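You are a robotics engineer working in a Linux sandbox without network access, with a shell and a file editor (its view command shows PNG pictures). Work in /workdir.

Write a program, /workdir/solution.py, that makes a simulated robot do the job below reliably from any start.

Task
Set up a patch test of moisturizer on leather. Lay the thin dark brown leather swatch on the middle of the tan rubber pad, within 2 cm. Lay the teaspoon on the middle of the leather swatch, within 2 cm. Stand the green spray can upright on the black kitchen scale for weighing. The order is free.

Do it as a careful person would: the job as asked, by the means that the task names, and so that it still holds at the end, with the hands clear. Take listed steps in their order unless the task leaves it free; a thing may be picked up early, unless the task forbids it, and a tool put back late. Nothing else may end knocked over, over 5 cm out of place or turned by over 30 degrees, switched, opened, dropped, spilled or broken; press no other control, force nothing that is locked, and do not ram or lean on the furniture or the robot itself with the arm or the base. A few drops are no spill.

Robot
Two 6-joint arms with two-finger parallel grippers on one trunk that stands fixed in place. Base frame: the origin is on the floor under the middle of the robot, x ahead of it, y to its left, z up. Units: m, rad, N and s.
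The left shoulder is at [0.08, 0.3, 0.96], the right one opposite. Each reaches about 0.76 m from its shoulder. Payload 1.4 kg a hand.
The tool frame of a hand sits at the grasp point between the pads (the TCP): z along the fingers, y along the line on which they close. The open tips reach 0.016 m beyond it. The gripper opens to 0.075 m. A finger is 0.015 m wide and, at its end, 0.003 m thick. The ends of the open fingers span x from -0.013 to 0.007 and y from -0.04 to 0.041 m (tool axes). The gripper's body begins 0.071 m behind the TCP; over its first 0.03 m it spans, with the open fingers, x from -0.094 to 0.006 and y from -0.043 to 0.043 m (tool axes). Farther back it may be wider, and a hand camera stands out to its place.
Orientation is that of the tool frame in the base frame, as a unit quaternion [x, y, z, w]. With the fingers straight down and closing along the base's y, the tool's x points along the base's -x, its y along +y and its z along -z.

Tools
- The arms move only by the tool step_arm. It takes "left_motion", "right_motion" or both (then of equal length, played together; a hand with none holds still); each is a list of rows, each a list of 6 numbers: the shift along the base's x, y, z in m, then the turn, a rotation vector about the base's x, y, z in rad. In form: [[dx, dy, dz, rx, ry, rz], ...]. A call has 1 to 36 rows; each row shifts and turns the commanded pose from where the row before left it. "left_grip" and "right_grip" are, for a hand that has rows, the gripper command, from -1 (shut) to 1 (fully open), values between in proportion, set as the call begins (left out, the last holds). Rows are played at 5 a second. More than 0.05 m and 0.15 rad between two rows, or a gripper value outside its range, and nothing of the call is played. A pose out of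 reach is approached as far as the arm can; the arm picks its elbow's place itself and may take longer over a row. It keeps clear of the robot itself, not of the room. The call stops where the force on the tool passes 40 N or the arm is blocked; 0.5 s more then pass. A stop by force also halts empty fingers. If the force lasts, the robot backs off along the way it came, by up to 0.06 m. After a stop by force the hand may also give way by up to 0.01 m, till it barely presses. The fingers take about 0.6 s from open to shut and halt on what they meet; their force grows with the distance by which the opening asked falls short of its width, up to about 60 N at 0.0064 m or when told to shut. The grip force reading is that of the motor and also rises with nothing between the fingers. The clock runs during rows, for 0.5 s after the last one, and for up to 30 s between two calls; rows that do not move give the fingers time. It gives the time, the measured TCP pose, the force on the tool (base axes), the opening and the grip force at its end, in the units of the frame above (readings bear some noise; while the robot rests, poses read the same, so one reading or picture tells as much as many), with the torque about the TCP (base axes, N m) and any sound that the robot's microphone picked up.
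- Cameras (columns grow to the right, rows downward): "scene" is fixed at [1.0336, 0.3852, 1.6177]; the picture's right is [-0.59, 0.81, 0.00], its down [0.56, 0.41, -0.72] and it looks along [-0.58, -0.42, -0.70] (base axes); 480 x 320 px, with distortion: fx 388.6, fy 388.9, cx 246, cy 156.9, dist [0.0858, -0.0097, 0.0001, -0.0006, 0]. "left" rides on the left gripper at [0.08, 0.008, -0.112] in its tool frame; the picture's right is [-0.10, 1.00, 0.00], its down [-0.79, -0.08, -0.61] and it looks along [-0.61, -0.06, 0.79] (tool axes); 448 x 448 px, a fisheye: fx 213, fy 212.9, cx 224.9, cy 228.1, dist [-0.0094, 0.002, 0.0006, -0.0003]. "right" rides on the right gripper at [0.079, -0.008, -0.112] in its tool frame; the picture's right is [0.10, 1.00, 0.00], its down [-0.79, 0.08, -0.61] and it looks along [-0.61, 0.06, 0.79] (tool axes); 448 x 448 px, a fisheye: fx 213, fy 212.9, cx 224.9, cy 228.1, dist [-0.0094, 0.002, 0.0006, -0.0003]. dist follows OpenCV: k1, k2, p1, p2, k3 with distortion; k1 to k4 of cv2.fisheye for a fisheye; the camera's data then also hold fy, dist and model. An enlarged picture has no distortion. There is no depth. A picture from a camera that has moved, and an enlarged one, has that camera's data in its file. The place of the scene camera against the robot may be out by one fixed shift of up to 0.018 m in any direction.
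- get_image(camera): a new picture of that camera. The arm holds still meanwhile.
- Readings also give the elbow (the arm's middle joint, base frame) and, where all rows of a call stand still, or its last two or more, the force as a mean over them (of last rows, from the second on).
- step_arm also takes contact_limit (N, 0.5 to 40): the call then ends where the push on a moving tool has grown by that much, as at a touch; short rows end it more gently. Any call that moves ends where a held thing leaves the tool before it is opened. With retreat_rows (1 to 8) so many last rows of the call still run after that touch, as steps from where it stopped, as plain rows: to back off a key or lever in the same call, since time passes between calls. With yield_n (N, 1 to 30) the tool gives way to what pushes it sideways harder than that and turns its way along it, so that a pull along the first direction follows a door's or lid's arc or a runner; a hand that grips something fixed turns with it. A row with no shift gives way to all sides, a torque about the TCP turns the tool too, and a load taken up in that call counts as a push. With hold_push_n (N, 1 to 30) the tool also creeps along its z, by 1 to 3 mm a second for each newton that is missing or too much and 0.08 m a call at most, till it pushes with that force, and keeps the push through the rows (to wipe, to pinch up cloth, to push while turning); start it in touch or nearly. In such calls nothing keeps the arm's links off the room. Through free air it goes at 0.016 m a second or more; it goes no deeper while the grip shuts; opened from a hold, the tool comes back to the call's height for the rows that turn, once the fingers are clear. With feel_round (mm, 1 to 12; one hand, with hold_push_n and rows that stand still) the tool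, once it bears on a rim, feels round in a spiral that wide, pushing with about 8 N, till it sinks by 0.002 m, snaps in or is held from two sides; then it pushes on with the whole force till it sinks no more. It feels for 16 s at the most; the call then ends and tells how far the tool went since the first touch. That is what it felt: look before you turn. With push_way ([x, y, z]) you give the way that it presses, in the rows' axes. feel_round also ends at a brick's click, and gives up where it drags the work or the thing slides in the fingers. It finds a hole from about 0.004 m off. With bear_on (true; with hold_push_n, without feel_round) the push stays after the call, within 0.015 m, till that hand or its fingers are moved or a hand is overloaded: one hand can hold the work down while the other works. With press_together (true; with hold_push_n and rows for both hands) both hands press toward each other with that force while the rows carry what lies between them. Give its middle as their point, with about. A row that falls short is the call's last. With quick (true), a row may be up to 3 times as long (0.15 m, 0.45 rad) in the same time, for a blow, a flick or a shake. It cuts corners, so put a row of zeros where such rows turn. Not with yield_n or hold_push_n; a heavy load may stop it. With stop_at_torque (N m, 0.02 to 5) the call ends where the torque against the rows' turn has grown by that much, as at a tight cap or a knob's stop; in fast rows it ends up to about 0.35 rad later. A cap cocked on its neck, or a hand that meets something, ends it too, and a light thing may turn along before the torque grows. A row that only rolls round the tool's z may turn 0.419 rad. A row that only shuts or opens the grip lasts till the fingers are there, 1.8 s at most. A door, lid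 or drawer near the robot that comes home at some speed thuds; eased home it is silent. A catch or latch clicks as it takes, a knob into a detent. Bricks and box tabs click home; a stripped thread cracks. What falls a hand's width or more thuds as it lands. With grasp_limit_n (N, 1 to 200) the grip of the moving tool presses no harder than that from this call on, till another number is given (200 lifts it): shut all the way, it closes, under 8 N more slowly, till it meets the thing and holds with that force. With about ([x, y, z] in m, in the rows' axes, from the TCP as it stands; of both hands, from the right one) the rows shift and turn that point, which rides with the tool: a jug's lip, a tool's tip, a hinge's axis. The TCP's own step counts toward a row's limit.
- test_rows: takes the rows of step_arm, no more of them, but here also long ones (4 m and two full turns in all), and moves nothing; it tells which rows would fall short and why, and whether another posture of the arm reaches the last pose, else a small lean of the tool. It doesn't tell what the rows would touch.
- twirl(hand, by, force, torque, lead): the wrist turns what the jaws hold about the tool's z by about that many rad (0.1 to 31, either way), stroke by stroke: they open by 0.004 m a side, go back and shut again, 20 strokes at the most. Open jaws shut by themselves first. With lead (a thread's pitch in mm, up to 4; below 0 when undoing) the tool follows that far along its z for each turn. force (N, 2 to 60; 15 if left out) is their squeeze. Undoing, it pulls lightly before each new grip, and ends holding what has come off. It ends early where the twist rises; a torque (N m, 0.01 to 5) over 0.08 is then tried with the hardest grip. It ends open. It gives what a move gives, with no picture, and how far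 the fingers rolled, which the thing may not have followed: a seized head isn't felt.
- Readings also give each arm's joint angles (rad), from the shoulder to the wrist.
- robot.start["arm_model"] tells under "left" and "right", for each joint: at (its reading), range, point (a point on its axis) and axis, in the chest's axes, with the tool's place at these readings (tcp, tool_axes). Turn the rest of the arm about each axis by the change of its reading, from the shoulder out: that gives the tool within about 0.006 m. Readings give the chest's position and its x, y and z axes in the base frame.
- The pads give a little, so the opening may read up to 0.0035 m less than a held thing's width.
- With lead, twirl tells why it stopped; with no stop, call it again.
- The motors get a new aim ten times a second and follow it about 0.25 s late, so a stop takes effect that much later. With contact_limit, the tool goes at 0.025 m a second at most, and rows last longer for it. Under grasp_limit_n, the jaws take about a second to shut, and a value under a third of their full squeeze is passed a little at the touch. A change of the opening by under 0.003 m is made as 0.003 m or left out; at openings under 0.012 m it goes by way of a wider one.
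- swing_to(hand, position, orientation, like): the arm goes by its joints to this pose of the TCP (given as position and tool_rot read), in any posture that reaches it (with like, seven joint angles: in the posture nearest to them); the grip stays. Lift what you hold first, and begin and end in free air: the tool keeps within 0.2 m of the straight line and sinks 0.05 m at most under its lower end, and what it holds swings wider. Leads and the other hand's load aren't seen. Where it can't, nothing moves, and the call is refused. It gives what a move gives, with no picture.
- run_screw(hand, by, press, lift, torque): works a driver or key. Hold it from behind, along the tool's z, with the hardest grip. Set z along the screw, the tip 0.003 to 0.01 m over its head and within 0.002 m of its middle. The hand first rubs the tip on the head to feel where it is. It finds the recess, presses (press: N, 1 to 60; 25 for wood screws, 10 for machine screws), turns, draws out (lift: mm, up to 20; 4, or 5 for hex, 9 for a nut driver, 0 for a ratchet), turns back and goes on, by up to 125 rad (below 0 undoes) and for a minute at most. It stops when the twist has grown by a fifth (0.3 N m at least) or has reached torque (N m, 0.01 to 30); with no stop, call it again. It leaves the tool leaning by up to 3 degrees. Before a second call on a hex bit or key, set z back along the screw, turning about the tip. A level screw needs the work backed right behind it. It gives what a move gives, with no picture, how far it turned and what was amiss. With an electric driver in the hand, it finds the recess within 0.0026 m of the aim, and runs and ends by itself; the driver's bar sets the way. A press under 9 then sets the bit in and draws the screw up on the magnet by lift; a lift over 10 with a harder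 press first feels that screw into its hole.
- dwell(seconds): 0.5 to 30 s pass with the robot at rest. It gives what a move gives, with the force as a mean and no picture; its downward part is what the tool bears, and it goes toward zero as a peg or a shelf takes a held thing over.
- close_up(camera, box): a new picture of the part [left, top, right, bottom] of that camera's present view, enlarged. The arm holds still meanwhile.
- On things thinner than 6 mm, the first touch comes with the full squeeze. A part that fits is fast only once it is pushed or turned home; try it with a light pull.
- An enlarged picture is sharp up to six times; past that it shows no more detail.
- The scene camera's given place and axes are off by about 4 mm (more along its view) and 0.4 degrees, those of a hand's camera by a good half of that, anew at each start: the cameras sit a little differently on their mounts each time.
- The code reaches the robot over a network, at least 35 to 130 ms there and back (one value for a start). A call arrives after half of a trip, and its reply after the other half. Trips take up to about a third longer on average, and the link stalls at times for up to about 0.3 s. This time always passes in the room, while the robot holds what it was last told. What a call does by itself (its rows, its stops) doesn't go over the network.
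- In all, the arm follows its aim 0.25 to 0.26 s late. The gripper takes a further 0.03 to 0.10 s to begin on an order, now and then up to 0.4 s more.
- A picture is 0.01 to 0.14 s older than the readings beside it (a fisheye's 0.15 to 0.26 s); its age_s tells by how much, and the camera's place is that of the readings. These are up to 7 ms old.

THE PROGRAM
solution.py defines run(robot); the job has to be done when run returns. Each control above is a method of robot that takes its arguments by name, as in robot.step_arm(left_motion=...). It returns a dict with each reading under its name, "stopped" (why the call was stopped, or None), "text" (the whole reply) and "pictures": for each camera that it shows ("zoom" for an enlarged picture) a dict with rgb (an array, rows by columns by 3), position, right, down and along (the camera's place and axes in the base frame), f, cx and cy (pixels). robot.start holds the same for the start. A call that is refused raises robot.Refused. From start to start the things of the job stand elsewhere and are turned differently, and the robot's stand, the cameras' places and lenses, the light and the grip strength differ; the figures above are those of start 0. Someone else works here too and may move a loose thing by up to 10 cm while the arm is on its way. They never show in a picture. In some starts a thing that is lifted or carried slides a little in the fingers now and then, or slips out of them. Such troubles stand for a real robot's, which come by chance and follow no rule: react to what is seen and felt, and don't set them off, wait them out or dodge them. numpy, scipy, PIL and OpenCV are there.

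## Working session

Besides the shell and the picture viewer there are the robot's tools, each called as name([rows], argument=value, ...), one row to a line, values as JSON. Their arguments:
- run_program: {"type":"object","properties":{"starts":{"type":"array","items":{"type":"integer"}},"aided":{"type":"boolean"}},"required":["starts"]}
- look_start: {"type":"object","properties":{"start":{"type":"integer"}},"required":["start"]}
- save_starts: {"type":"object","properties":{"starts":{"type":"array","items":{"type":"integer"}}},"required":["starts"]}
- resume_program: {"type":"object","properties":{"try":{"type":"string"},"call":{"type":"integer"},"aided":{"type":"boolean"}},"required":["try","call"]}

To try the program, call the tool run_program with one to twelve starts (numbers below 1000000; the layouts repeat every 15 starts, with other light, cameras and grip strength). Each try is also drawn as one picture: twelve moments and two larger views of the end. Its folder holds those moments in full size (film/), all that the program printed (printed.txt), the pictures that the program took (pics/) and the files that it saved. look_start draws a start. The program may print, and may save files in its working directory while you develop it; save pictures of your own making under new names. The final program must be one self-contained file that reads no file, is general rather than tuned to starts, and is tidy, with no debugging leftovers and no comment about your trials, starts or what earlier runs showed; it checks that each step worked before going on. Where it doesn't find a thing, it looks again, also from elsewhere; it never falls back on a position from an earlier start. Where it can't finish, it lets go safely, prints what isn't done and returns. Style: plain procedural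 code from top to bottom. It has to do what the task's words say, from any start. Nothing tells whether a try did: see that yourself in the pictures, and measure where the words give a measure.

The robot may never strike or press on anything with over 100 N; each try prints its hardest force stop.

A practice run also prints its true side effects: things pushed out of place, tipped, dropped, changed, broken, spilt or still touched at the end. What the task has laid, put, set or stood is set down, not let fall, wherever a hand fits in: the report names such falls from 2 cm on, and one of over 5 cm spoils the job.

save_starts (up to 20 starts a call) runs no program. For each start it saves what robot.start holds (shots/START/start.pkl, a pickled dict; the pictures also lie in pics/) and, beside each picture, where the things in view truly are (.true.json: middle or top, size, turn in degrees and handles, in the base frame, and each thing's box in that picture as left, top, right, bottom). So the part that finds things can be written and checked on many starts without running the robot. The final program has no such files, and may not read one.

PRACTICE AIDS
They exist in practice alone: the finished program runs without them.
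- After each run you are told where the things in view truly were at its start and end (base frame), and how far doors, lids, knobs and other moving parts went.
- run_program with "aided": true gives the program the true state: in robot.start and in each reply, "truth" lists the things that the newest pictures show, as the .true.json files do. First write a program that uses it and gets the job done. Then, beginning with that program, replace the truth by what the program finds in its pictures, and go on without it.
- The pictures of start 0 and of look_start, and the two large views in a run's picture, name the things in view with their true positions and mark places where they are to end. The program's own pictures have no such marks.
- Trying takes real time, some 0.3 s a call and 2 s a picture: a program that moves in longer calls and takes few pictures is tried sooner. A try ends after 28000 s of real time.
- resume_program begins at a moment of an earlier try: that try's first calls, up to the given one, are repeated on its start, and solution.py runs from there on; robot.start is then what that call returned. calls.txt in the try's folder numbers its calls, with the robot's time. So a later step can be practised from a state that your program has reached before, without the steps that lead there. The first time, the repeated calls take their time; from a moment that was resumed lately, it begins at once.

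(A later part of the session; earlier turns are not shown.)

run_program(starts=[75,77,80,81,82,83,84,85], aided=true)

```text
start 75: the program ran to its end; ended at 152 s after 135 calls; force stops 0; side effects: none; picture: runs/023_start75/film.png
truly, at the start (base frame, m): dry leather swatch middle [0.61, -0.07, 1.01], turned -90.0 degrees; silicone swatch pad middle [0.522, 0.104, 0.92], turned 172.0 degrees; teaspoon middle [0.616, 0.264, 0.921], turned 0.0 degrees; aloe moisturizer spray middle [0.666, -0.235, 1.009], turned 87.0 degrees; kitchen scale pan top [0.744, -0.032, 0.932], turned 0.0 degrees; cotton bud pot middle [0.61, -0.07, 0.961], turned -90.0 degrees; aloe spray collar middle [0.666, -0.235, 1.111], turned to 0.0 degrees (shut 0.0, open 35.0); aloe spray button middle [0.666, -0.235, 1.126], slid to -0.0 (shut 0.0, open 0.004); kitchen scale middle [0.744, -0.05, 0.923], turned 0.0 degrees; kitchen scale tare button middle [0.799, -0.136, 0.933], slid to -0.0 (shut 0.0, open 0.002)
truly, at the end (base frame, m): dry leather swatch middle [0.522, 0.104, 0.927], turned -73.0 degrees; silicone swatch pad middle [0.52, 0.101, 0.92], turned 172.0 degrees; teaspoon middle [0.521, 0.099, 0.935], turned -8.0 degrees; aloe moisturizer spray middle [0.666, -0.235, 1.009], turned 87.0 degrees; kitchen scale pan top [0.744, -0.032, 0.932], turned 0.0 degrees; aloe spray collar middle [0.666, -0.235, 1.111], turned to 0.0 degrees (shut 0.0, open 35.0); aloe spray button middle [0.666, -0.235, 1.126], slid to -0.0 (shut 0.0, open 0.004); cotton bud pot middle [0.61, -0.07, 0.962], turned -90.0 degrees
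truly, parts that move: aloe spray collar turns from 0 (shut) to 35 (open) degrees: 0 at the start, 0 to 0 on the way, 0 at the end; aloe spray button slides from 0 (shut) to 4 (open) mm: -0 at the start, -0 to -0 on the way, -0 at the end; kitchen scale tare button slides from 0 (shut) to 2 (open) mm: -0 at the start, -0 to -0 on the way, -0 at the end
the spoon has slipped out of the left hand

start 77: the program ran to its end; ended at 150 s after 130 calls; force stops 0; side effects: teaspoon was let fall 5 cm into its place; picture: runs/023_start77/film.png
truly, at the start (base frame, m): dry leather swatch middle [0.46, -0.12, 1.01], turned -90.0 degrees; silicone swatch pad middle [0.466, 0.029, 0.92], turned 97.0 degrees; teaspoon middle [0.442, 0.189, 0.921], turned 0.0 degrees; aloe moisturizer spray middle [0.473, -0.283, 1.009], turned -141.0 degrees; kitchen scale pan top [0.68, -0.135, 0.932], turned 0.0 degrees; aloe spray collar middle [0.473, -0.283, 1.111], turned to 0.0 degrees (shut 0.0, open 35.0); aloe spray button middle [0.473, -0.283, 1.126], slid to -0.0 (shut 0.0, open 0.004); envelope middle [0.695, 0.335, 0.914], its own corners [[0.605, 0.43, 0.914], [0.687, 0.204, 0.917], [0.785, 0.24, 0.917], [0.703, 0.466, 0.914]], 100% lying open; cotton bud pot middle [0.46, -0.12, 0.961], turned -90.0 degrees
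truly, at the end (base frame, m): dry leather swatch middle [0.467, 0.029, 0.927], turned -75.0 degrees; silicone swatch pad middle [0.466, 0.029, 0.92], turned 97.0 degrees; teaspoon middle [0.469, 0.029, 0.935], turned 0.0 degrees; aloe moisturizer spray middle [0.473, -0.283, 1.009], turned -141.0 degrees; kitchen scale pan top [0.68, -0.135, 0.932], turned 0.0 degrees; aloe spray collar middle [0.473, -0.283, 1.111], turned to 0.0 degrees (shut 0.0, open 35.0); aloe spray button middle [0.473, -0.283, 1.126], slid to -0.0 (shut 0.0, open 0.004); cotton bud pot middle [0.46, -0.12, 0.962], turned -90.0 degrees; envelope middle [0.695, 0.335, 0.914], its own corners [[0.605, 0.43, 0.914], [0.687, 0.204, 0.917], [0.785, 0.24, 0.917], [0.703, 0.466, 0.914]], 100% lying open
truly, parts that move: aloe spray collar turns from 0 (shut) to 35 (open) degrees: 0 at the start, 0 to 0 on the way, 0 at the end; aloe spray button slides from 0 (shut) to 4 (open) mm: -0 at the start, -0 to -0 on the way, -0 at the end; kitchen scale tare button slides from 0 (shut) to 2 (open) mm: -0 at the start, -0 to -0 on the way, -0 at the end
the spoon has slipped out of the left hand

start 80: the program ran to its end; ended at 142 s after 124 calls; force stops 0; side effects: none; picture: runs/023_start80/film.png
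truly, at the start (base frame, m): dry leather swatch middle [0.46, -0.12, 1.01], turned -90.0 degrees; silicone swatch pad middle [0.384, 0.105, 0.92], turned -99.0 degrees; teaspoon middle [0.438, 0.38, 0.921], turned 0.0 degrees; aloe moisturizer spray middle [0.522, -0.343, 1.009], turned -174.0 degrees; kitchen scale pan top [0.646, -0.082, 0.932], turned 0.0 degrees; aloe spray collar middle [0.522, -0.343, 1.111], turned to 0.0 degrees (shut 0.0, open 35.0); aloe spray button middle [0.522, -0.343, 1.126], slid to -0.0 (shut 0.0, open 0.004); envelope middle [0.695, 0.335, 0.914], its own corners [[0.605, 0.43, 0.914], [0.687, 0.204, 0.917], [0.785, 0.24, 0.917], [0.703, 0.466, 0.914]], 100% lying open; cotton bud pot middle [0.46, -0.12, 0.961], turned -90.0 degrees
truly, at the end (base frame, m): dry leather swatch middle [0.384, 0.103, 0.927], turned -90.0 degrees; silicone swatch pad middle [0.384, 0.105, 0.92], turned -99.0 degrees; teaspoon middle [0.384, 0.104, 0.935], turned -9.0 degrees; aloe moisturizer spray middle [0.522, -0.343, 1.009], turned -174.0 degrees; kitchen scale pan top [0.646, -0.082, 0.932], turned 0.0 degrees; aloe spray collar middle [0.522, -0.343, 1.111], turned to 0.0 degrees (shut 0.0, open 35.0); aloe spray button middle [0.522, -0.343, 1.126], slid to -0.0 (shut 0.0, open 0.004); cotton bud pot middle [0.46, -0.12, 0.962], turned -90.0 degrees; envelope middle [0.695, 0.335, 0.914], its own corners [[0.605, 0.43, 0.914], [0.687, 0.204, 0.917], [0.785, 0.24, 0.917], [0.703, 0.466, 0.914]], 100% lying open
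truly, parts that move: aloe spray collar turns from 0 (shut) to 35 (open) degrees: 0 at the start, 0 to 0 on the way, 0 at the end; aloe spray button slides from 0 (shut) to 4 (open) mm: -0 at the start, -0 to -0 on the way, -0 at the end; kitchen scale tare button slides from 0 (shut) to 2 (open) mm: -0 at the start, -0 to -0 on the way, -0 at the end
the spoon has slipped out of the left hand

start 81: the program ran to its end; ended at 196 s after 173 calls; force stops 0; side effects: teaspoon was dropped, not set down; teaspoon was let fall 5 cm into its place; picture: runs/023_start81/film.png
truly, at the start (base frame, m): dry leather swatch middle [0.46, -0.12, 1.01], turned -90.0 degrees; silicone swatch pad middle [0.438, 0.092, 0.92], turned 22.0 degrees; teaspoon middle [0.449, 0.321, 0.921], turned 0.0 degrees; aloe moisturizer spray middle [0.462, -0.291, 1.009], turned 63.0 degrees; kitchen scale pan top [0.714, -0.082, 0.932], turned 0.0 degrees; aloe spray collar middle [0.462, -0.291, 1.111], turned to 0.0 degrees (shut 0.0, open 35.0); aloe spray button middle [0.462, -0.291, 1.126], slid to -0.0 (shut 0.0, open 0.004); cotton bud pot middle [0.46, -0.12, 0.961], turned -90.0 degrees
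truly, at the end (base frame, m): dry leather swatch middle [0.438, 0.091, 0.927], turned -91.0 degrees; silicone swatch pad middle [0.438, 0.092, 0.92], turned 22.0 degrees; teaspoon middle [0.466, 0.205, 0.925], turned -34.0 degrees; aloe moisturizer spray middle [0.462, -0.291, 1.009], turned 63.0 degrees; kitchen scale pan top [0.714, -0.082, 0.932], turned 0.0 degrees; aloe spray collar middle [0.462, -0.291, 1.111], turned to 0.0 degrees (shut 0.0, open 35.0); aloe spray button middle [0.462, -0.291, 1.126], slid to -0.0 (shut 0.0, open 0.004); cotton bud pot middle [0.46, -0.12, 0.962], turned -90.0 degrees; envelope middle [0.695, 0.335, 0.914], its own corners [[0.605, 0.43, 0.914], [0.687, 0.204, 0.917], [0.785, 0.24, 0.917], [0.703, 0.466, 0.914]], 100% lying open
truly, parts that move: aloe spray collar turns from 0 (shut) to 35 (open) degrees: 0 at the start, 0 to 0 on the way, 0 at the end; aloe spray button slides from 0 (shut) to 4 (open) mm: -0 at the start, -0 to -0 on the way, -0 at the end; kitchen scale tare button slides from 0 (shut) to 2 (open) mm: -0 at the start, -0 to -0 on the way, -0 at the end
the spoon has slipped out of the left hand
the left hand does not see the spoon where it should be
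the left hand does not see the spoon where it should be
the left hand does not see the spoon where it should be
the left hand does not see the spoon where it should be
the left hand does not see the spoon where it should be
the left hand does not see the spoon where it should be
the left hand does not see the spoon where it should be
the left hand does not see the spoon where it should be
the left hand does not see the spoon where it should be
Not done: the spoon on the swatch

start 82: the program ran to its end; ended at 150 s after 128 calls; force stops 0; side effects: none; picture: runs/023_start82/film.png
truly, at the start (base frame, m): dry leather swatch middle [0.61, -0.27, 1.01], turned -90.0 degrees; silicone swatch pad middle [0.549, -0.07, 0.92], turned 80.0 degrees; teaspoon middle [0.561, 0.15, 0.921], turned 0.0 degrees; aloe moisturizer spray middle [0.612, -0.43, 1.009], turned 142.0 degrees; kitchen scale pan top [0.83, -0.186, 0.932], turned 0.0 degrees; cotton bud pot middle [0.61, -0.27, 0.961], turned -90.0 degrees; aloe spray collar middle [0.612, -0.43, 1.111], turned to 0.0 degrees (shut 0.0, open 35.0); aloe spray button middle [0.612, -0.43, 1.126], slid to -0.0 (shut 0.0, open 0.004); kitchen scale middle [0.83, -0.204, 0.923], turned 0.0 degrees
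truly, at the end (base frame, m): dry leather swatch middle [0.551, -0.067, 0.927], turned -79.0 degrees; silicone swatch pad middle [0.549, -0.07, 0.92], turned 80.0 degrees; teaspoon middle [0.556, -0.066, 0.935], turned 6.0 degrees; aloe moisturizer spray middle [0.612, -0.43, 1.009], turned 142.0 degrees; kitchen scale pan top [0.83, -0.186, 0.932], turned 0.0 degrees; aloe spray collar middle [0.612, -0.43, 1.111], turned to 0.0 degrees (shut 0.0, open 35.0); aloe spray button middle [0.612, -0.43, 1.126], slid to -0.0 (shut 0.0, open 0.004); cotton bud pot middle [0.61, -0.27, 0.962], turned -90.0 degrees
truly, parts that move: aloe spray collar turns from 0 (shut) to 35 (open) degrees: 0 at the start, 0 to 0 on the way, 0 at the end; aloe spray button slides from 0 (shut) to 4 (open) mm: -0 at the start, -0 to -0 on the way, -0 at the end; kitchen scale tare button slides from 0 (shut) to 2 (open) mm: -0 at the start, -0 to -0 on the way, -0 at the end
the spoon has slipped out of the left hand

start 83: the program ran to its end; ended at 130 s after 119 calls; force stops 0; side effects: teaspoon was let fall 4 cm into its place; picture: runs/023_start83/film.png
truly, at the start (base frame, m): dry leather swatch middle [0.61, -0.17, 1.01], turned -90.0 degrees; silicone swatch pad middle [0.558, 0.035, 0.92], turned 111.0 degrees; teaspoon middle [0.609, 0.298, 0.921], turned 0.0 degrees; aloe moisturizer spray middle [0.57, -0.382, 1.009], turned 98.0 degrees; kitchen scale pan top [0.83, -0.163, 0.932], turned 0.0 degrees; cotton bud pot middle [0.61, -0.17, 0.961], turned -90.0 degrees; aloe spray collar middle [0.57, -0.382, 1.111], turned to 0.0 degrees (shut 0.0, open 35.0); aloe spray button middle [0.57, -0.382, 1.126], slid to -0.0 (shut 0.0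, open 0.004); envelope middle [0.845, 0.285, 0.914], its own corners [[0.755, 0.38, 0.914], [0.837, 0.154, 0.917], [0.935, 0.19, 0.917], [0.853, 0.416, 0.914]], 100% lying open
truly, at the end (base frame, m): dry leather swatch middle [0.559, 0.039, 0.927], turned -71.0 degrees; silicone swatch pad middle [0.558, 0.035, 0.92], turned 111.0 degrees; teaspoon middle [0.564, 0.036, 0.935], turned -17.0 degrees; aloe moisturizer spray middle [0.57, -0.382, 1.009], turned 98.0 degrees; kitchen scale pan top [0.83, -0.163, 0.932], turned 0.0 degrees; aloe spray collar middle [0.57, -0.382, 1.111], turned to 0.0 degrees (shut 0.0, open 35.0); aloe spray button middle [0.57, -0.382, 1.126], slid to -0.0 (shut 0.0, open 0.004); cotton bud pot middle [0.61, -0.17, 0.962], turned -90.0 degrees
truly, parts that move: aloe spray collar turns from 0 (shut) to 35 (open) degrees: 0 at the start, 0 to 0 on the way, 0 at the end; aloe spray button slides from 0 (shut) to 4 (open) mm: -0 at the start, -0 to -0 on the way, -0 at the end
the spoon has slipped out of the left hand

start 84: the program ran to its end; ended at 164 s after 140 calls; force stops 0; side effects: none; picture: runs/023_start84/film.png
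truly, at the start (base frame, m): dry leather swatch middle [0.51, -0.07, 1.01], turned -90.0 degrees; silicone swatch pad middle [0.512, 0.235, 0.92], turned -67.0 degrees; teaspoon middle [0.44, 0.449, 0.921], turned 0.0 degrees; aloe moisturizer spray middle [0.569, -0.302, 1.009], turned -76.0 degrees; kitchen scale pan top [0.73, 0.011, 0.932], turned 0.0 degrees; aloe spray collar middle [0.569, -0.302, 1.111], turned to 0.0 degrees (shut 0.0, open 35.0); aloe spray button middle [0.569, -0.302, 1.126], slid to -0.0 (shut 0.0, open 0.004); cotton bud pot middle [0.51, -0.07, 0.961], turned -90.0 degrees
truly, at the end (base frame, m): dry leather swatch middle [0.509, 0.231, 0.927], turned -42.0 degrees; silicone swatch pad middle [0.512, 0.235, 0.92], turned -67.0 degrees; teaspoon middle [0.514, 0.226, 0.935], turned -77.0 degrees; aloe moisturizer spray middle [0.569, -0.302, 1.009], turned -76.0 degrees; kitchen scale pan top [0.73, 0.011, 0.932], turned 0.0 degrees; aloe spray collar middle [0.569, -0.302, 1.111], turned to 0.0 degrees (shut 0.0, open 35.0); aloe spray button middle [0.569, -0.302, 1.126], slid to -0.0 (shut 0.0, open 0.004); cotton bud pot middle [0.51, -0.07, 0.962], turned -90.0 degrees
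truly, parts that move: aloe spray collar turns from 0 (shut) to 35 (open) degrees: 0 at the start, 0 to 0 on the way, 0 at the end; aloe spray button slides from 0 (shut) to 4 (open) mm: -0 at the start, -0 to -0 on the way, -0 at the end; kitchen scale tare button slides from 0 (shut) to 2 (open) mm: -0 at the start, -0 to -0 on the way, -0 at the end
the left hand does not see the spoon where it should be
the spoon has slipped out of the left hand

start 85: the program ran to its end; ended at 140 s after 138 calls; force stops 0; side effects: none; picture: runs/023_start85/film.png
truly, at the start (base frame, m): dry leather swatch middle [0.61, -0.07, 1.01], turned -90.0 degrees; silicone swatch pad middle [0.528, 0.122, 0.92], turned 93.0 degrees; teaspoon middle [0.522, 0.234, 0.921], turned 0.0 degrees; aloe moisturizer spray middle [0.688, -0.257, 1.009], turned 15.0 degrees; kitchen scale pan top [0.764, -0.032, 0.932], turned 0.0 degrees; cotton bud pot middle [0.61, -0.07, 0.961], turned -90.0 degrees; aloe spray collar middle [0.688, -0.257, 1.111], turned to 0.0 degrees (shut 0.0, open 35.0); aloe spray button middle [0.688, -0.257, 1.126], slid to -0.0 (shut 0.0, open 0.004); kitchen scale middle [0.764, -0.05, 0.923], turned 0.0 degrees
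truly, at the end (base frame, m): dry leather swatch middle [0.53, 0.132, 0.927], turned -81.0 degrees; silicone swatch pad middle [0.528, 0.122, 0.92], turned 93.0 degrees; teaspoon middle [0.531, 0.132, 0.935], turned 18.0 degrees; aloe moisturizer spray middle [0.688, -0.257, 1.009], turned 15.0 degrees; kitchen scale pan top [0.764, -0.032, 0.932], turned 0.0 degrees; aloe spray collar middle [0.688, -0.257, 1.111], turned to 0.0 degrees (shut 0.0, open 35.0); aloe spray button middle [0.688, -0.257, 1.126], slid to -0.0 (shut 0.0, open 0.004); cotton bud pot middle [0.61, -0.07, 0.962], turned -90.0 degrees
truly, parts that move: aloe spray collar turns from 0 (shut) to 35 (open) degrees: 0 at the start, 0 to 0 on the way, 0 at the end; aloe spray button slides from 0 (shut) to 4 (open) mm: -0 at the start, -0 to -0 on the way, -0 at the end; kitchen scale tare button slides from 0 (shut) to 2 (open) mm: -0 at the start, -0 to -0 on the way, -0 at the end
the spoon has slipped out of the left hand
```

```bash
cd /workdir && wc -l parts/*.py && cat parts/10_head.py parts/20_vision.py
```

```text
  124 parts/10_head.py
  250 parts/20_vision.py
  237 parts/30_arm.py
  286 parts/40_plan.py
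  321 parts/50_find.py
  274 parts/60_steps.py
 1492 total
"""Patch test: leather swatch onto the pad, spray can onto the scale, teaspoon onto the swatch.

The scene camera finds the things by colour and outline. The hand camera measures each one again
from close by, in the frame of the arm's own readings, before it is gripped or laid on.
A pose is a pair (position, rotation matrix). Lengths are in m, angles in rad.
"""
import itertools

import cv2
import numpy as np
from scipy.spatial import ConvexHull
from scipy.spatial.transform import Rotation

DEG = np.pi / 180
UP = np.array([0.0, 0.0, 1.0])

# Heights of the surfaces that things rest on.
TABLE = 0.914
PAD_TOP = TABLE + 0.012
SCALE_TOP = TABLE + 0.018
POT_TOP = TABLE + 0.095
CAN_RADIUS = 0.026


# ---------------------------------------------------------------- geometry

def turn(vector):
    """The rotation matrix of a rotation vector, or of each in a list."""
    vector = np.asarray(vector, float)
    return cv2.Rodrigues(vector)[0] if vector.ndim == 1 else Rotation.from_rotvec(vector).as_matrix()


def turn_between(a, b):
    return Rotation.from_matrix(b @ a.T).as_rotvec()


def heading(vector):
    return np.arctan2(vector[1], vector[0])


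def level(angle):
    return np.array([np.cos(angle), np.sin(angle), 0.0])


def apart(a, b):
    """Distance between two points as seen from above."""
    return float(np.hypot(a[0] - b[0], a[1] - b[1]))


def at_height(point, z):
    return np.array([point[0], point[1], z])


def join(a, b):
    """Pose b, given in the frame of pose a, in the frame that a is given in."""
    return a[0] + a[1] @ b[0], a[1] @ b[1]


def inverse(a):
    return -a[1].T @ a[0], a[1].T


def moved(pose, shift):
    return pose[0] + shift, pose[1]


def backed(pose, back, up=0.0):
    """A tool pose drawn back along its fingers, and raised."""
    return moved(pose, up * UP - back * pose[1][:, 2])


def pointing(yaw, pitch, roll=0.0):
    """Tool axes with the fingers toward yaw, dipped by pitch; at roll 0 they close level."""
    return turn(yaw * UP) @ turn([0, np.pi / 2 + pitch, 0]) @ turn(roll * UP)


def lying(can):
    return can[1][2, 2] < 0.7


def lying_can(middle, yaw):
    """The pose of a can that lies with its middle over this point of the ground and its top toward yaw."""
    return middle + CAN_RADIUS * UP - 0.1 * level(yaw), pointing(yaw, 0)


def slab(length, width, corner, layers):
    """Points on a box with rounded corners; layers are (height, inset)."""
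    points = []
    for (z, inset), k, a in itertools.product(layers, range(4), (0, 30, 60, 90)):
        middle = np.sign(level((90 * k + 45) * DEG)) * [length / 2 - corner, width / 2 - corner, 0]
        points.append(middle + (corner - inset) * level((90 * k + a) * DEG) + z * UP)
    return np.array(points)


def spoon_rim():
    """The rim of the teaspoon, in order round it; its bowl is at +x."""
    side = [(-0.069, 0.0035, 0.002), (-0.064, 0.0046, 0.002), (-0.046, 0.0042, 0.002), (-0.026, 0.0035, 0.005),
            (-0.002, 0.0027, 0.010), (0.017, 0.0022, 0.013), (0.023, 0.003, 0.012)]
    side += [(0.0465 - 0.0235 * np.cos(a), 0.0145 * np.sin(a), 0.010) for a in np.arange(25, 180, 15) * DEG]
    return np.vstack([side, (np.array(side) * [1, -1, 1])[::-1]])


# Each thing's points, about the middle of its underside.
SHAPE = {
    "pad": slab(0.15, 0.2, 0.006, [(0.002, 0), (0.009, 0), (0.012, 0.003)]),
    "scale": slab(0.17, 0.22, 0.02, [(0.004, 0.002), (0.016, 0), (0.018, 0.001)]),
    "swatch": np.array([(x, s * y, z) for x, y in [(-0.074, 0.0595), (0.059, 0.060), (0.074, 0.045)]
                        for s in (1, -1) for z in (0, 0.002)]),
    "can": np.array([r * level(a) + z * UP for a in np.arange(0, 360, 15) * DEG for z, r in
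                     [(0.001, 0.024), (0.006, 0.026), (0.125, 0.026), (0.145, 0.0245), (0.17, 0.0215),
                      (0.204, 0.0165), (0.221, 0.0145)]]),
    "spoon": spoon_rim(),
}

# Tones against the table top, each with its spread: log brightness, log red/green, log green/blue.
# A second tone is that of a side in the shade, or of a glossy surface where it mirrors the light.
TONE = {
    "table": [((0.0, 0.0, 0.0), (0.5, 0.07, 0.07))],
    "pad": [((-0.44, 0.26, 0.19), (0.35, 0.07, 0.07))],
    "swatch": [((-1.05, 0.35, 0.29), (0.30, 0.11, 0.12))],
    "can": [((-0.15, -0.07, 0.09), (0.45, 0.045, 0.06)), ((-0.45, -0.04, 0.16), (0.4, 0.04, 0.06))],
    "scale": [((-1.40, 0.03, 0.03), (0.45, 0.08, 0.16)), ((-0.70, 0.02, -0.17), (0.25, 0.06, 0.07))],
}


# ---------------------------------------------------------------- pictures

def project(view, points):
    """Pixels (column, row) at which a picture shows points of the base frame."""
    d = (np.asarray(points, float) - view["position"]) @ np.array([view["right"], view["down"], view["along"]]).T
    side = np.maximum(np.hypot(d[..., 0], d[..., 1]), 1e-9)
    if view.get("model") == "fisheye":
        r = np.arctan2(side, d[..., 2])
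    else:
        r = np.minimum(side / np.maximum(d[..., 2], 1e-6), 20.0 if view.get("model") is None else 2.0)
    k = view.get("dist", (0, 0))
    r = r * (1 + k[0] * r ** 2 + k[1] * r ** 4) / side
    return np.stack([view["cx"] + view["f"] * r * d[..., 0],
                     view["cy"] + view.get("fy", view["f"]) * r * d[..., 1]], -1)


def in_picture(view, pixels):
    rows, columns = view["rgb"].shape[:2]
    inside = (pixels > 2).all(-1) & (pixels < [columns - 3, rows - 3]).all(-1)
    if view.get("model") == "fisheye":
        inside &= np.hypot(pixels[..., 0] - view["cx"], pixels[..., 1] - view["cy"]) < 1.03 * view["f"]
    return inside


def sample(image, pixels):
    return cv2.remap(image, pixels.astype(np.float32), None, cv2.INTER_LINEAR, borderMode=cv2.BORDER_REPLICATE)


def grid(z, step):
    """Points that cover the work area at one height."""
    x, y = np.meshgrid(np.arange(0.15, 1.05, step), np.arange(-0.7, 0.7, step), indexing="ij")
    return np.dstack([x, y, np.full_like(x, z)])


def develop(picture, white=None):
    """A picture with its tones, measured against the table top's (white)."""
    light = np.log(cv2.GaussianBlur(picture["rgb"].astype(np.float32), (0, 0), 0.8) + 6)
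    tone = np.dstack([light[..., 1], light[..., 0] - light[..., 1], light[..., 1] - light[..., 2]])
    if white is None:
        pixels = project(picture, grid(TABLE, 0.005)[56:140, 50:230])
        pixels = np.unique((pixels[in_picture(picture, pixels)] // 2 * 2).astype(int), axis=0)
        pixels = pixels[picture["rgb"][pixels[:, 1], pixels[:, 0]].max(-1) < 245]
        seen = tone[pixels[:, 1], pixels[:, 0]] if len(pixels) > 200 else tone.reshape(-1, 3)
        seen = seen[seen[:, 0] >= np.percentile(seen[:, 0], 40)]
        white = np.median(seen[seen[:, 1] <= np.percentile(seen[:, 1], 20) + 0.12], axis=0)
    tone = tone - white
    tone[..., 1:] *= np.clip((255 - picture["rgb"].max(-1, keepdims=True)) / 12, 0, 1)
    return dict(picture, white=white, tone=tone)


def likeness(view, kind):
    """For each pixel, from 0 to 1, how much it looks like a part of that thing."""
    return np.max([np.exp(-0.5 * (((view["tone"] - mean) / spread) ** 2).sum(-1))
                   for mean, spread in np.float32(TONE[kind])], 0)


def outline(view, kind, pose, count=120):
    """Points along a thing's outline in a picture, and the outward directions there."""
    points = SHAPE[kind] @ pose[1].T + pose[0]
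    rays = points - view["position"]
    rays /= np.linalg.norm(rays, axis=1, keepdims=True)
    order = np.arange(len(points))
    if kind != "spoon":
        frame = np.linalg.svd(rays.mean(0)[None])[2]
        flat = rays @ frame[1:].T / np.maximum(np.abs(rays @ frame[0]), 0.05)[:, None]
        order = ConvexHull(flat, qhull_options="QJ").vertices
    order = np.append(order, order[0])
    way = np.append(0, np.cumsum(np.linalg.norm(np.diff(rays[order], axis=0), axis=1)))
    stops = np.linspace(0, way[-1], count, endpoint=False)
    rim = np.stack([np.interp(stops, way, points[order, k]) for k in range(3)], 1)
    pixels = project(view, rim)
    tangent = np.roll(pixels, -1, 0) - np.roll(pixels, 1, 0)
    outward = tangent[:, ::-1] * [1, -1] / (np.linalg.norm(tangent, axis=1, keepdims=True) + 1e-9)
    return rim, outward * np.sign(np.sum(outward * (pixels - pixels.mean(0))))


def edge_strength(view, kind, like, pixels, outward, span):
    """From 0 to 1: how well the picture shows that thing's border at these pixels."""
    step = sample(view["tone"], pixels - span * outward) - sample(view["tone"], pixels + span * outward)
    step = np.linalg.norm(step * np.float32([1, 3, 3]), axis=-1)
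    if kind == "spoon":
        beyond = sample(view["tone"], pixels + (span + 2) * outward) - sample(view["tone"], pixels + (3 * span + 2) * outward)
        weight = 1 / (1 + np.abs(beyond[..., 0]) / 0.25)
    else:
        inner, outer = (sample(like, pixels + s * (span + 1.5) * outward) for s in (-1, 1))
        weight = (0.15 + 0.85 * np.sqrt(inner)) * (1 - 0.6 * outer)
    return step / (step + 0.15) * weight * in_picture(view, pixels)


def spoon_range(view, points):
    """Whether points are near enough to the camera for a spoon to be made out there."""
    return np.linalg.norm(points - view["position"], axis=-1) < (0.33 if view.get("model") == "fisheye" else 3)


def stands_out(view, pose):
    """From 0 to 1: how well a spoon fits here, with all parts of its rim on sharp edges and no brown within."""
    rim, outward = outline(view, "spoon", pose)
    millimetre = max(1.0, 0.001 * view["f"] / np.linalg.norm(pose[0] - view["position"]))
    across = project(view, rim)[:, None] + millimetre * np.arange(-1.5, 6.1, 0.5)[:, None] * outward[:, None]
    tone = sample(view["tone"], across) * [1, 2, 2]
    tone = (tone + np.roll(tone, 1, 0) + np.roll(tone, -1, 0)) / 3
    steps = np.linalg.norm(tone[:, 2:] - tone[:, :-2], axis=-1)
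    clear = np.clip(steps[:, :5].max(1) / (steps[:, 8:].max(1) + 0.02) - 0.8, 0.03, 1)
    rimmed = np.prod([part.mean() for part in np.split(clear, (19, 38, 49, 60, 71, 82, 101))]) ** (1 / 8)
    inside = {"tone": sample(view["tone"], project(view, np.linspace(rim[1:60], rim[:60:-1], 7)[1:-1]))}
    brown = np.maximum(likeness(inside, "pad"), likeness(inside, "swatch")).mean()
    return rimmed * min(1.25 * (1 - brown), 1) * spoon_range(view, pose[0])


def fit_together(view, things, pivot, spread):
    """Lay the outlines of things on a picture, by one shift and one turn about a pivot, each within its spread.

    Gives that move as a pose, and for each thing the share of its outline that lies on clear edges.
    """
    spread, like = np.array(spread, float), {kind: likeness(view, kind) for kind in things if kind in TONE}

    def change(x):
        axes = turn(x[3:] * spread[3:])
        return pivot + x[:3] * spread[:3] - axes @ pivot, axes

    def shown(rim, xs):
        points = (rim - pivot) @ turn(xs[:, 3:] * spread[3:]).transpose(0, 2, 1)
        return project(view, points + (pivot + xs[:, :3] * spread[:3])[:, None])

    def edges(kind, x, reach):
        """Along an outline: how far off the nearest edge is, how clear it is, and how x moves the outline."""
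        rim, outward = outline(view, kind, join(change(x), things[kind]))
        pixels = shown((rim - change(x)[0]) @ change(x)[1], x + np.vstack([np.zeros(6), 0.01 * np.eye(6)]))
        steps = np.linspace(-reach, reach, 41)
        strength = edge_strength(view, kind, like.get(kind), pixels[0][:, None] + steps[:, None] * outward[:, None],
                                 outward[:, None], 1.0)
        crest = np.maximum(strength - 0.85 * strength.max(1, keepdims=True), 0)
        crest *= np.abs(steps - steps[strength.argmax(1), None]) < 2
        return (crest @ steps / (crest.sum(1) + 1e-9), np.minimum(strength.max(1) / 0.3, 1) ** 2,
                np.sum((pixels[1:] - pixels[0]) * outward, -1).T / 0.01, in_picture(view, pixels[0]))

    def ranked(trials):
        scores = -0.003 * (trials ** 2).sum(1)
        for kind, pose in things.items():
            rim, outward = outline(view, kind, pose, int(80 / len(things) ** 0.5))
            scores += edge_strength(view, kind, like.get(kind), shown(rim, trials), outward, 2.5).mean(1)
        return trials[np.argsort(-scores)]

    trials, starts = np.random.default_rng(0).normal(size=(6000, 6)), 6
    nearer = ranked(trials)
    if list(things) == ["spoon"]:
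        nearer, starts = ranked(np.array([ranked(x + 0.3 * trials[:200])[0] for x in nearer[:40]])), 12
    slack = [[max(1.2, 0.0015 * len(things) ** 0.5 * view["f"] / np.linalg.norm(pose[0] - view["position"]))]
             for pose in things.values()]
    best = (-1.0, np.zeros(6), np.zeros(len(things)))
    for x in nearer[:starts]:
        for reach in (4, 4, 3, 3, 2, 2) if list(things) == ["spoon"] else (12, 9, 6, 4, 3, 3):
            miss, clear, slope, inside = map(np.concatenate, zip(*(edges(kind, x, reach) for kind in things)))
            step = np.zeros(6)
            for _ in range(4):
                weight = 0.2 * clear / (1 + ((miss - slope @ step) / (0.5 + reach / 4)) ** 2)
                step = np.linalg.solve(slope.T * weight @ slope + np.eye(6), slope.T @ (weight * miss) - x)
            x = x + step
        on_edge = clear.reshape(len(things), -1) * (np.abs(miss - slope @ step).reshape(len(things), -1) < slack)
        shares = on_edge.mean(1) / np.maximum(inside.reshape(len(things), -1).mean(1), 0.75)
        if "spoon" in things:
            shares[list(things).index("spoon")] = stands_out(view, join(change(x), things["spoon"]))
        if shares.sum() - 0.004 * x @ x > best[0] and np.abs(x).max() < 5:
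            best = (shares.sum() - 0.004 * x @ x, x, shares)
    return change(best[1]), dict(zip(things, map(float, best[2])))


def fit(view, kind, guess, spread):
    """A thing's pose in a picture, near a guess, and the share of its outline that is seen."""
    change, shares = fit_together(view, {kind: guess}, guess[0], spread)
    return join(change, guess), shares[kind]


def from_above(view, image, places):
    pixels = project(view, places)
    return sample(image, pixels) * in_picture(view, pixels)


def table_edge(view):
    """The x of the table's near edge: the farthest line along y across which the brightness steps."""
    places = grid(TABLE, 0.005)[:70, 70:220]
    light, seen = from_above(view, view["tone"][..., 0], places), in_picture(view, project(view, places))
    steps = np.sort(np.abs(light[2:] - light[:-2]) * (seen[2:] & seen[:-2]), axis=1)[:, -70]
    return places[np.flatnonzero(steps >= min(0.3 * steps.max(), 0.12))[-1], 0, 0]


def odd_one_out(view, places, step):
    """For each place, from 0 to 1: how much the picture differs there from the ground round it."""
    fine = cv2.resize(places, None, fx=2, fy=2)
    pixels = project(view, fine)
    seen = sample(view["rgb"], pixels)
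    ground = cv2.medianBlur(seen, int(0.018 / step) * 2 + 1)
    change = np.log((seen + np.float32(6)) / (ground + np.float32(6))) @ np.float32([[0, 1.5, 0], [1, -1.5, 1.5], [0, 0, -1.5]])
    odd = (1 - np.exp(-(change ** 2).sum(-1) / 0.15 ** 2)) * (in_picture(view, pixels) & spoon_range(view, fine))
    return cv2.resize(odd, places.shape[1::-1], interpolation=cv2.INTER_AREA)


def footprint_scores(view, kind, places, step):
    """For each place and a number of yaws: how well a lying thing and the ground round it match the picture."""
    points = SHAPE[kind]
    if kind == "can":
        foot, axes = lying_can(np.zeros(3), 0)
        points = points @ axes.T + foot
    places = places + 0.7 * points[:, 2].max() * UP
    if kind == "spoon":
        like = odd_one_out(view, places, step)
        known = np.max([likeness(view, k) for k in ("table", "pad", "swatch", "scale")], 0)
        ground = from_above(view, 0.3 + 0.7 * known, places) * (1 - like)
    else:
        like = from_above(view, likeness(view, kind), places)
        ground = from_above(view, likeness(view, "table") if kind == "scale" else 1 - likeness(view, kind), places)
    parts = [points[points[:, 0] * s > 0.02 * s] for s in (1, -1)] if kind == "spoon" else [points]
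    yaws = np.arange(0, 360, 5) * DEG if kind == "spoon" else np.arange(0, 180, 10) * DEG
    size, scores = int((np.linalg.norm(points[:, :2], axis=1).max() + 0.03) / step), []
    for yaw in yaws:
        bodies = np.zeros((len(parts), 2 * size + 1, 2 * size + 1), np.uint8)
        for body, part in zip(bodies, parts):
            corners = ((part @ turn(yaw * UP).T)[:, 1::-1] / step + size) * 16
            cv2.fillConvexPoly(body, cv2.convexHull(corners.astype(np.int32)), 1, shift=4)
        away = cv2.distanceTransform(1 - bodies.max(0), cv2.DIST_L2, 3) * step
        ring = (away > 0.006) & (away < 0.025)
        filled = [cv2.filter2D(like, -1, np.float32(body / body.sum())) for body in bodies]
        scores.append(np.prod(filled, 0) * cv2.filter2D(ground, -1, np.float32(ring / ring.sum())) ** 2)
    return np.array(scores), yaws


def column_scores(view, places):
    """For each place: how well an upright can there matches the picture."""
    like = likeness(view, "can")
    across = np.cross(places - view["position"], UP)
    across /= np.linalg.norm(across, axis=-1, keepdims=True) + 1e-9
    inside, left, right = (np.mean([from_above(view, like, places + z * UP + side * across)
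                                    for z in np.arange(-0.01, 0.235, 0.02)], 0) for side in (0, 0.038, -0.038))
    beyond = np.mean([from_above(view, like, places + z * UP) for z in (-0.08, -0.06, 0.27, 0.29)], 0)
    return (inside - (left + right) / 2 - 0.3 * beyond)[None], [0.0]


def candidates(view, kind, z, edge, count, upright=False):
    """The likeliest poses of a thing that rests at height z, with their scores, from a whole picture."""
    step = 0.0025 if kind == "spoon" else 0.005
    places = grid(z, step)
    scores, yaws = column_scores(view, places) if upright else footprint_scores(view, kind, places, step)
    best, found = scores.max(0) * (places[..., 0] > edge + 0.01), []
    for _ in range(count):
        i, j = np.unravel_index(best.argmax(), best.shape)
        place, yaw = places[i, j], yaws[scores[:, i, j].argmax()]
        found.append((float(best[i, j]), lying_can(place, yaw) if kind == "can" and not upright else (place, turn(yaw * UP))))
        best[np.linalg.norm(places - place, axis=-1) < 0.07] = -1
    return found
```

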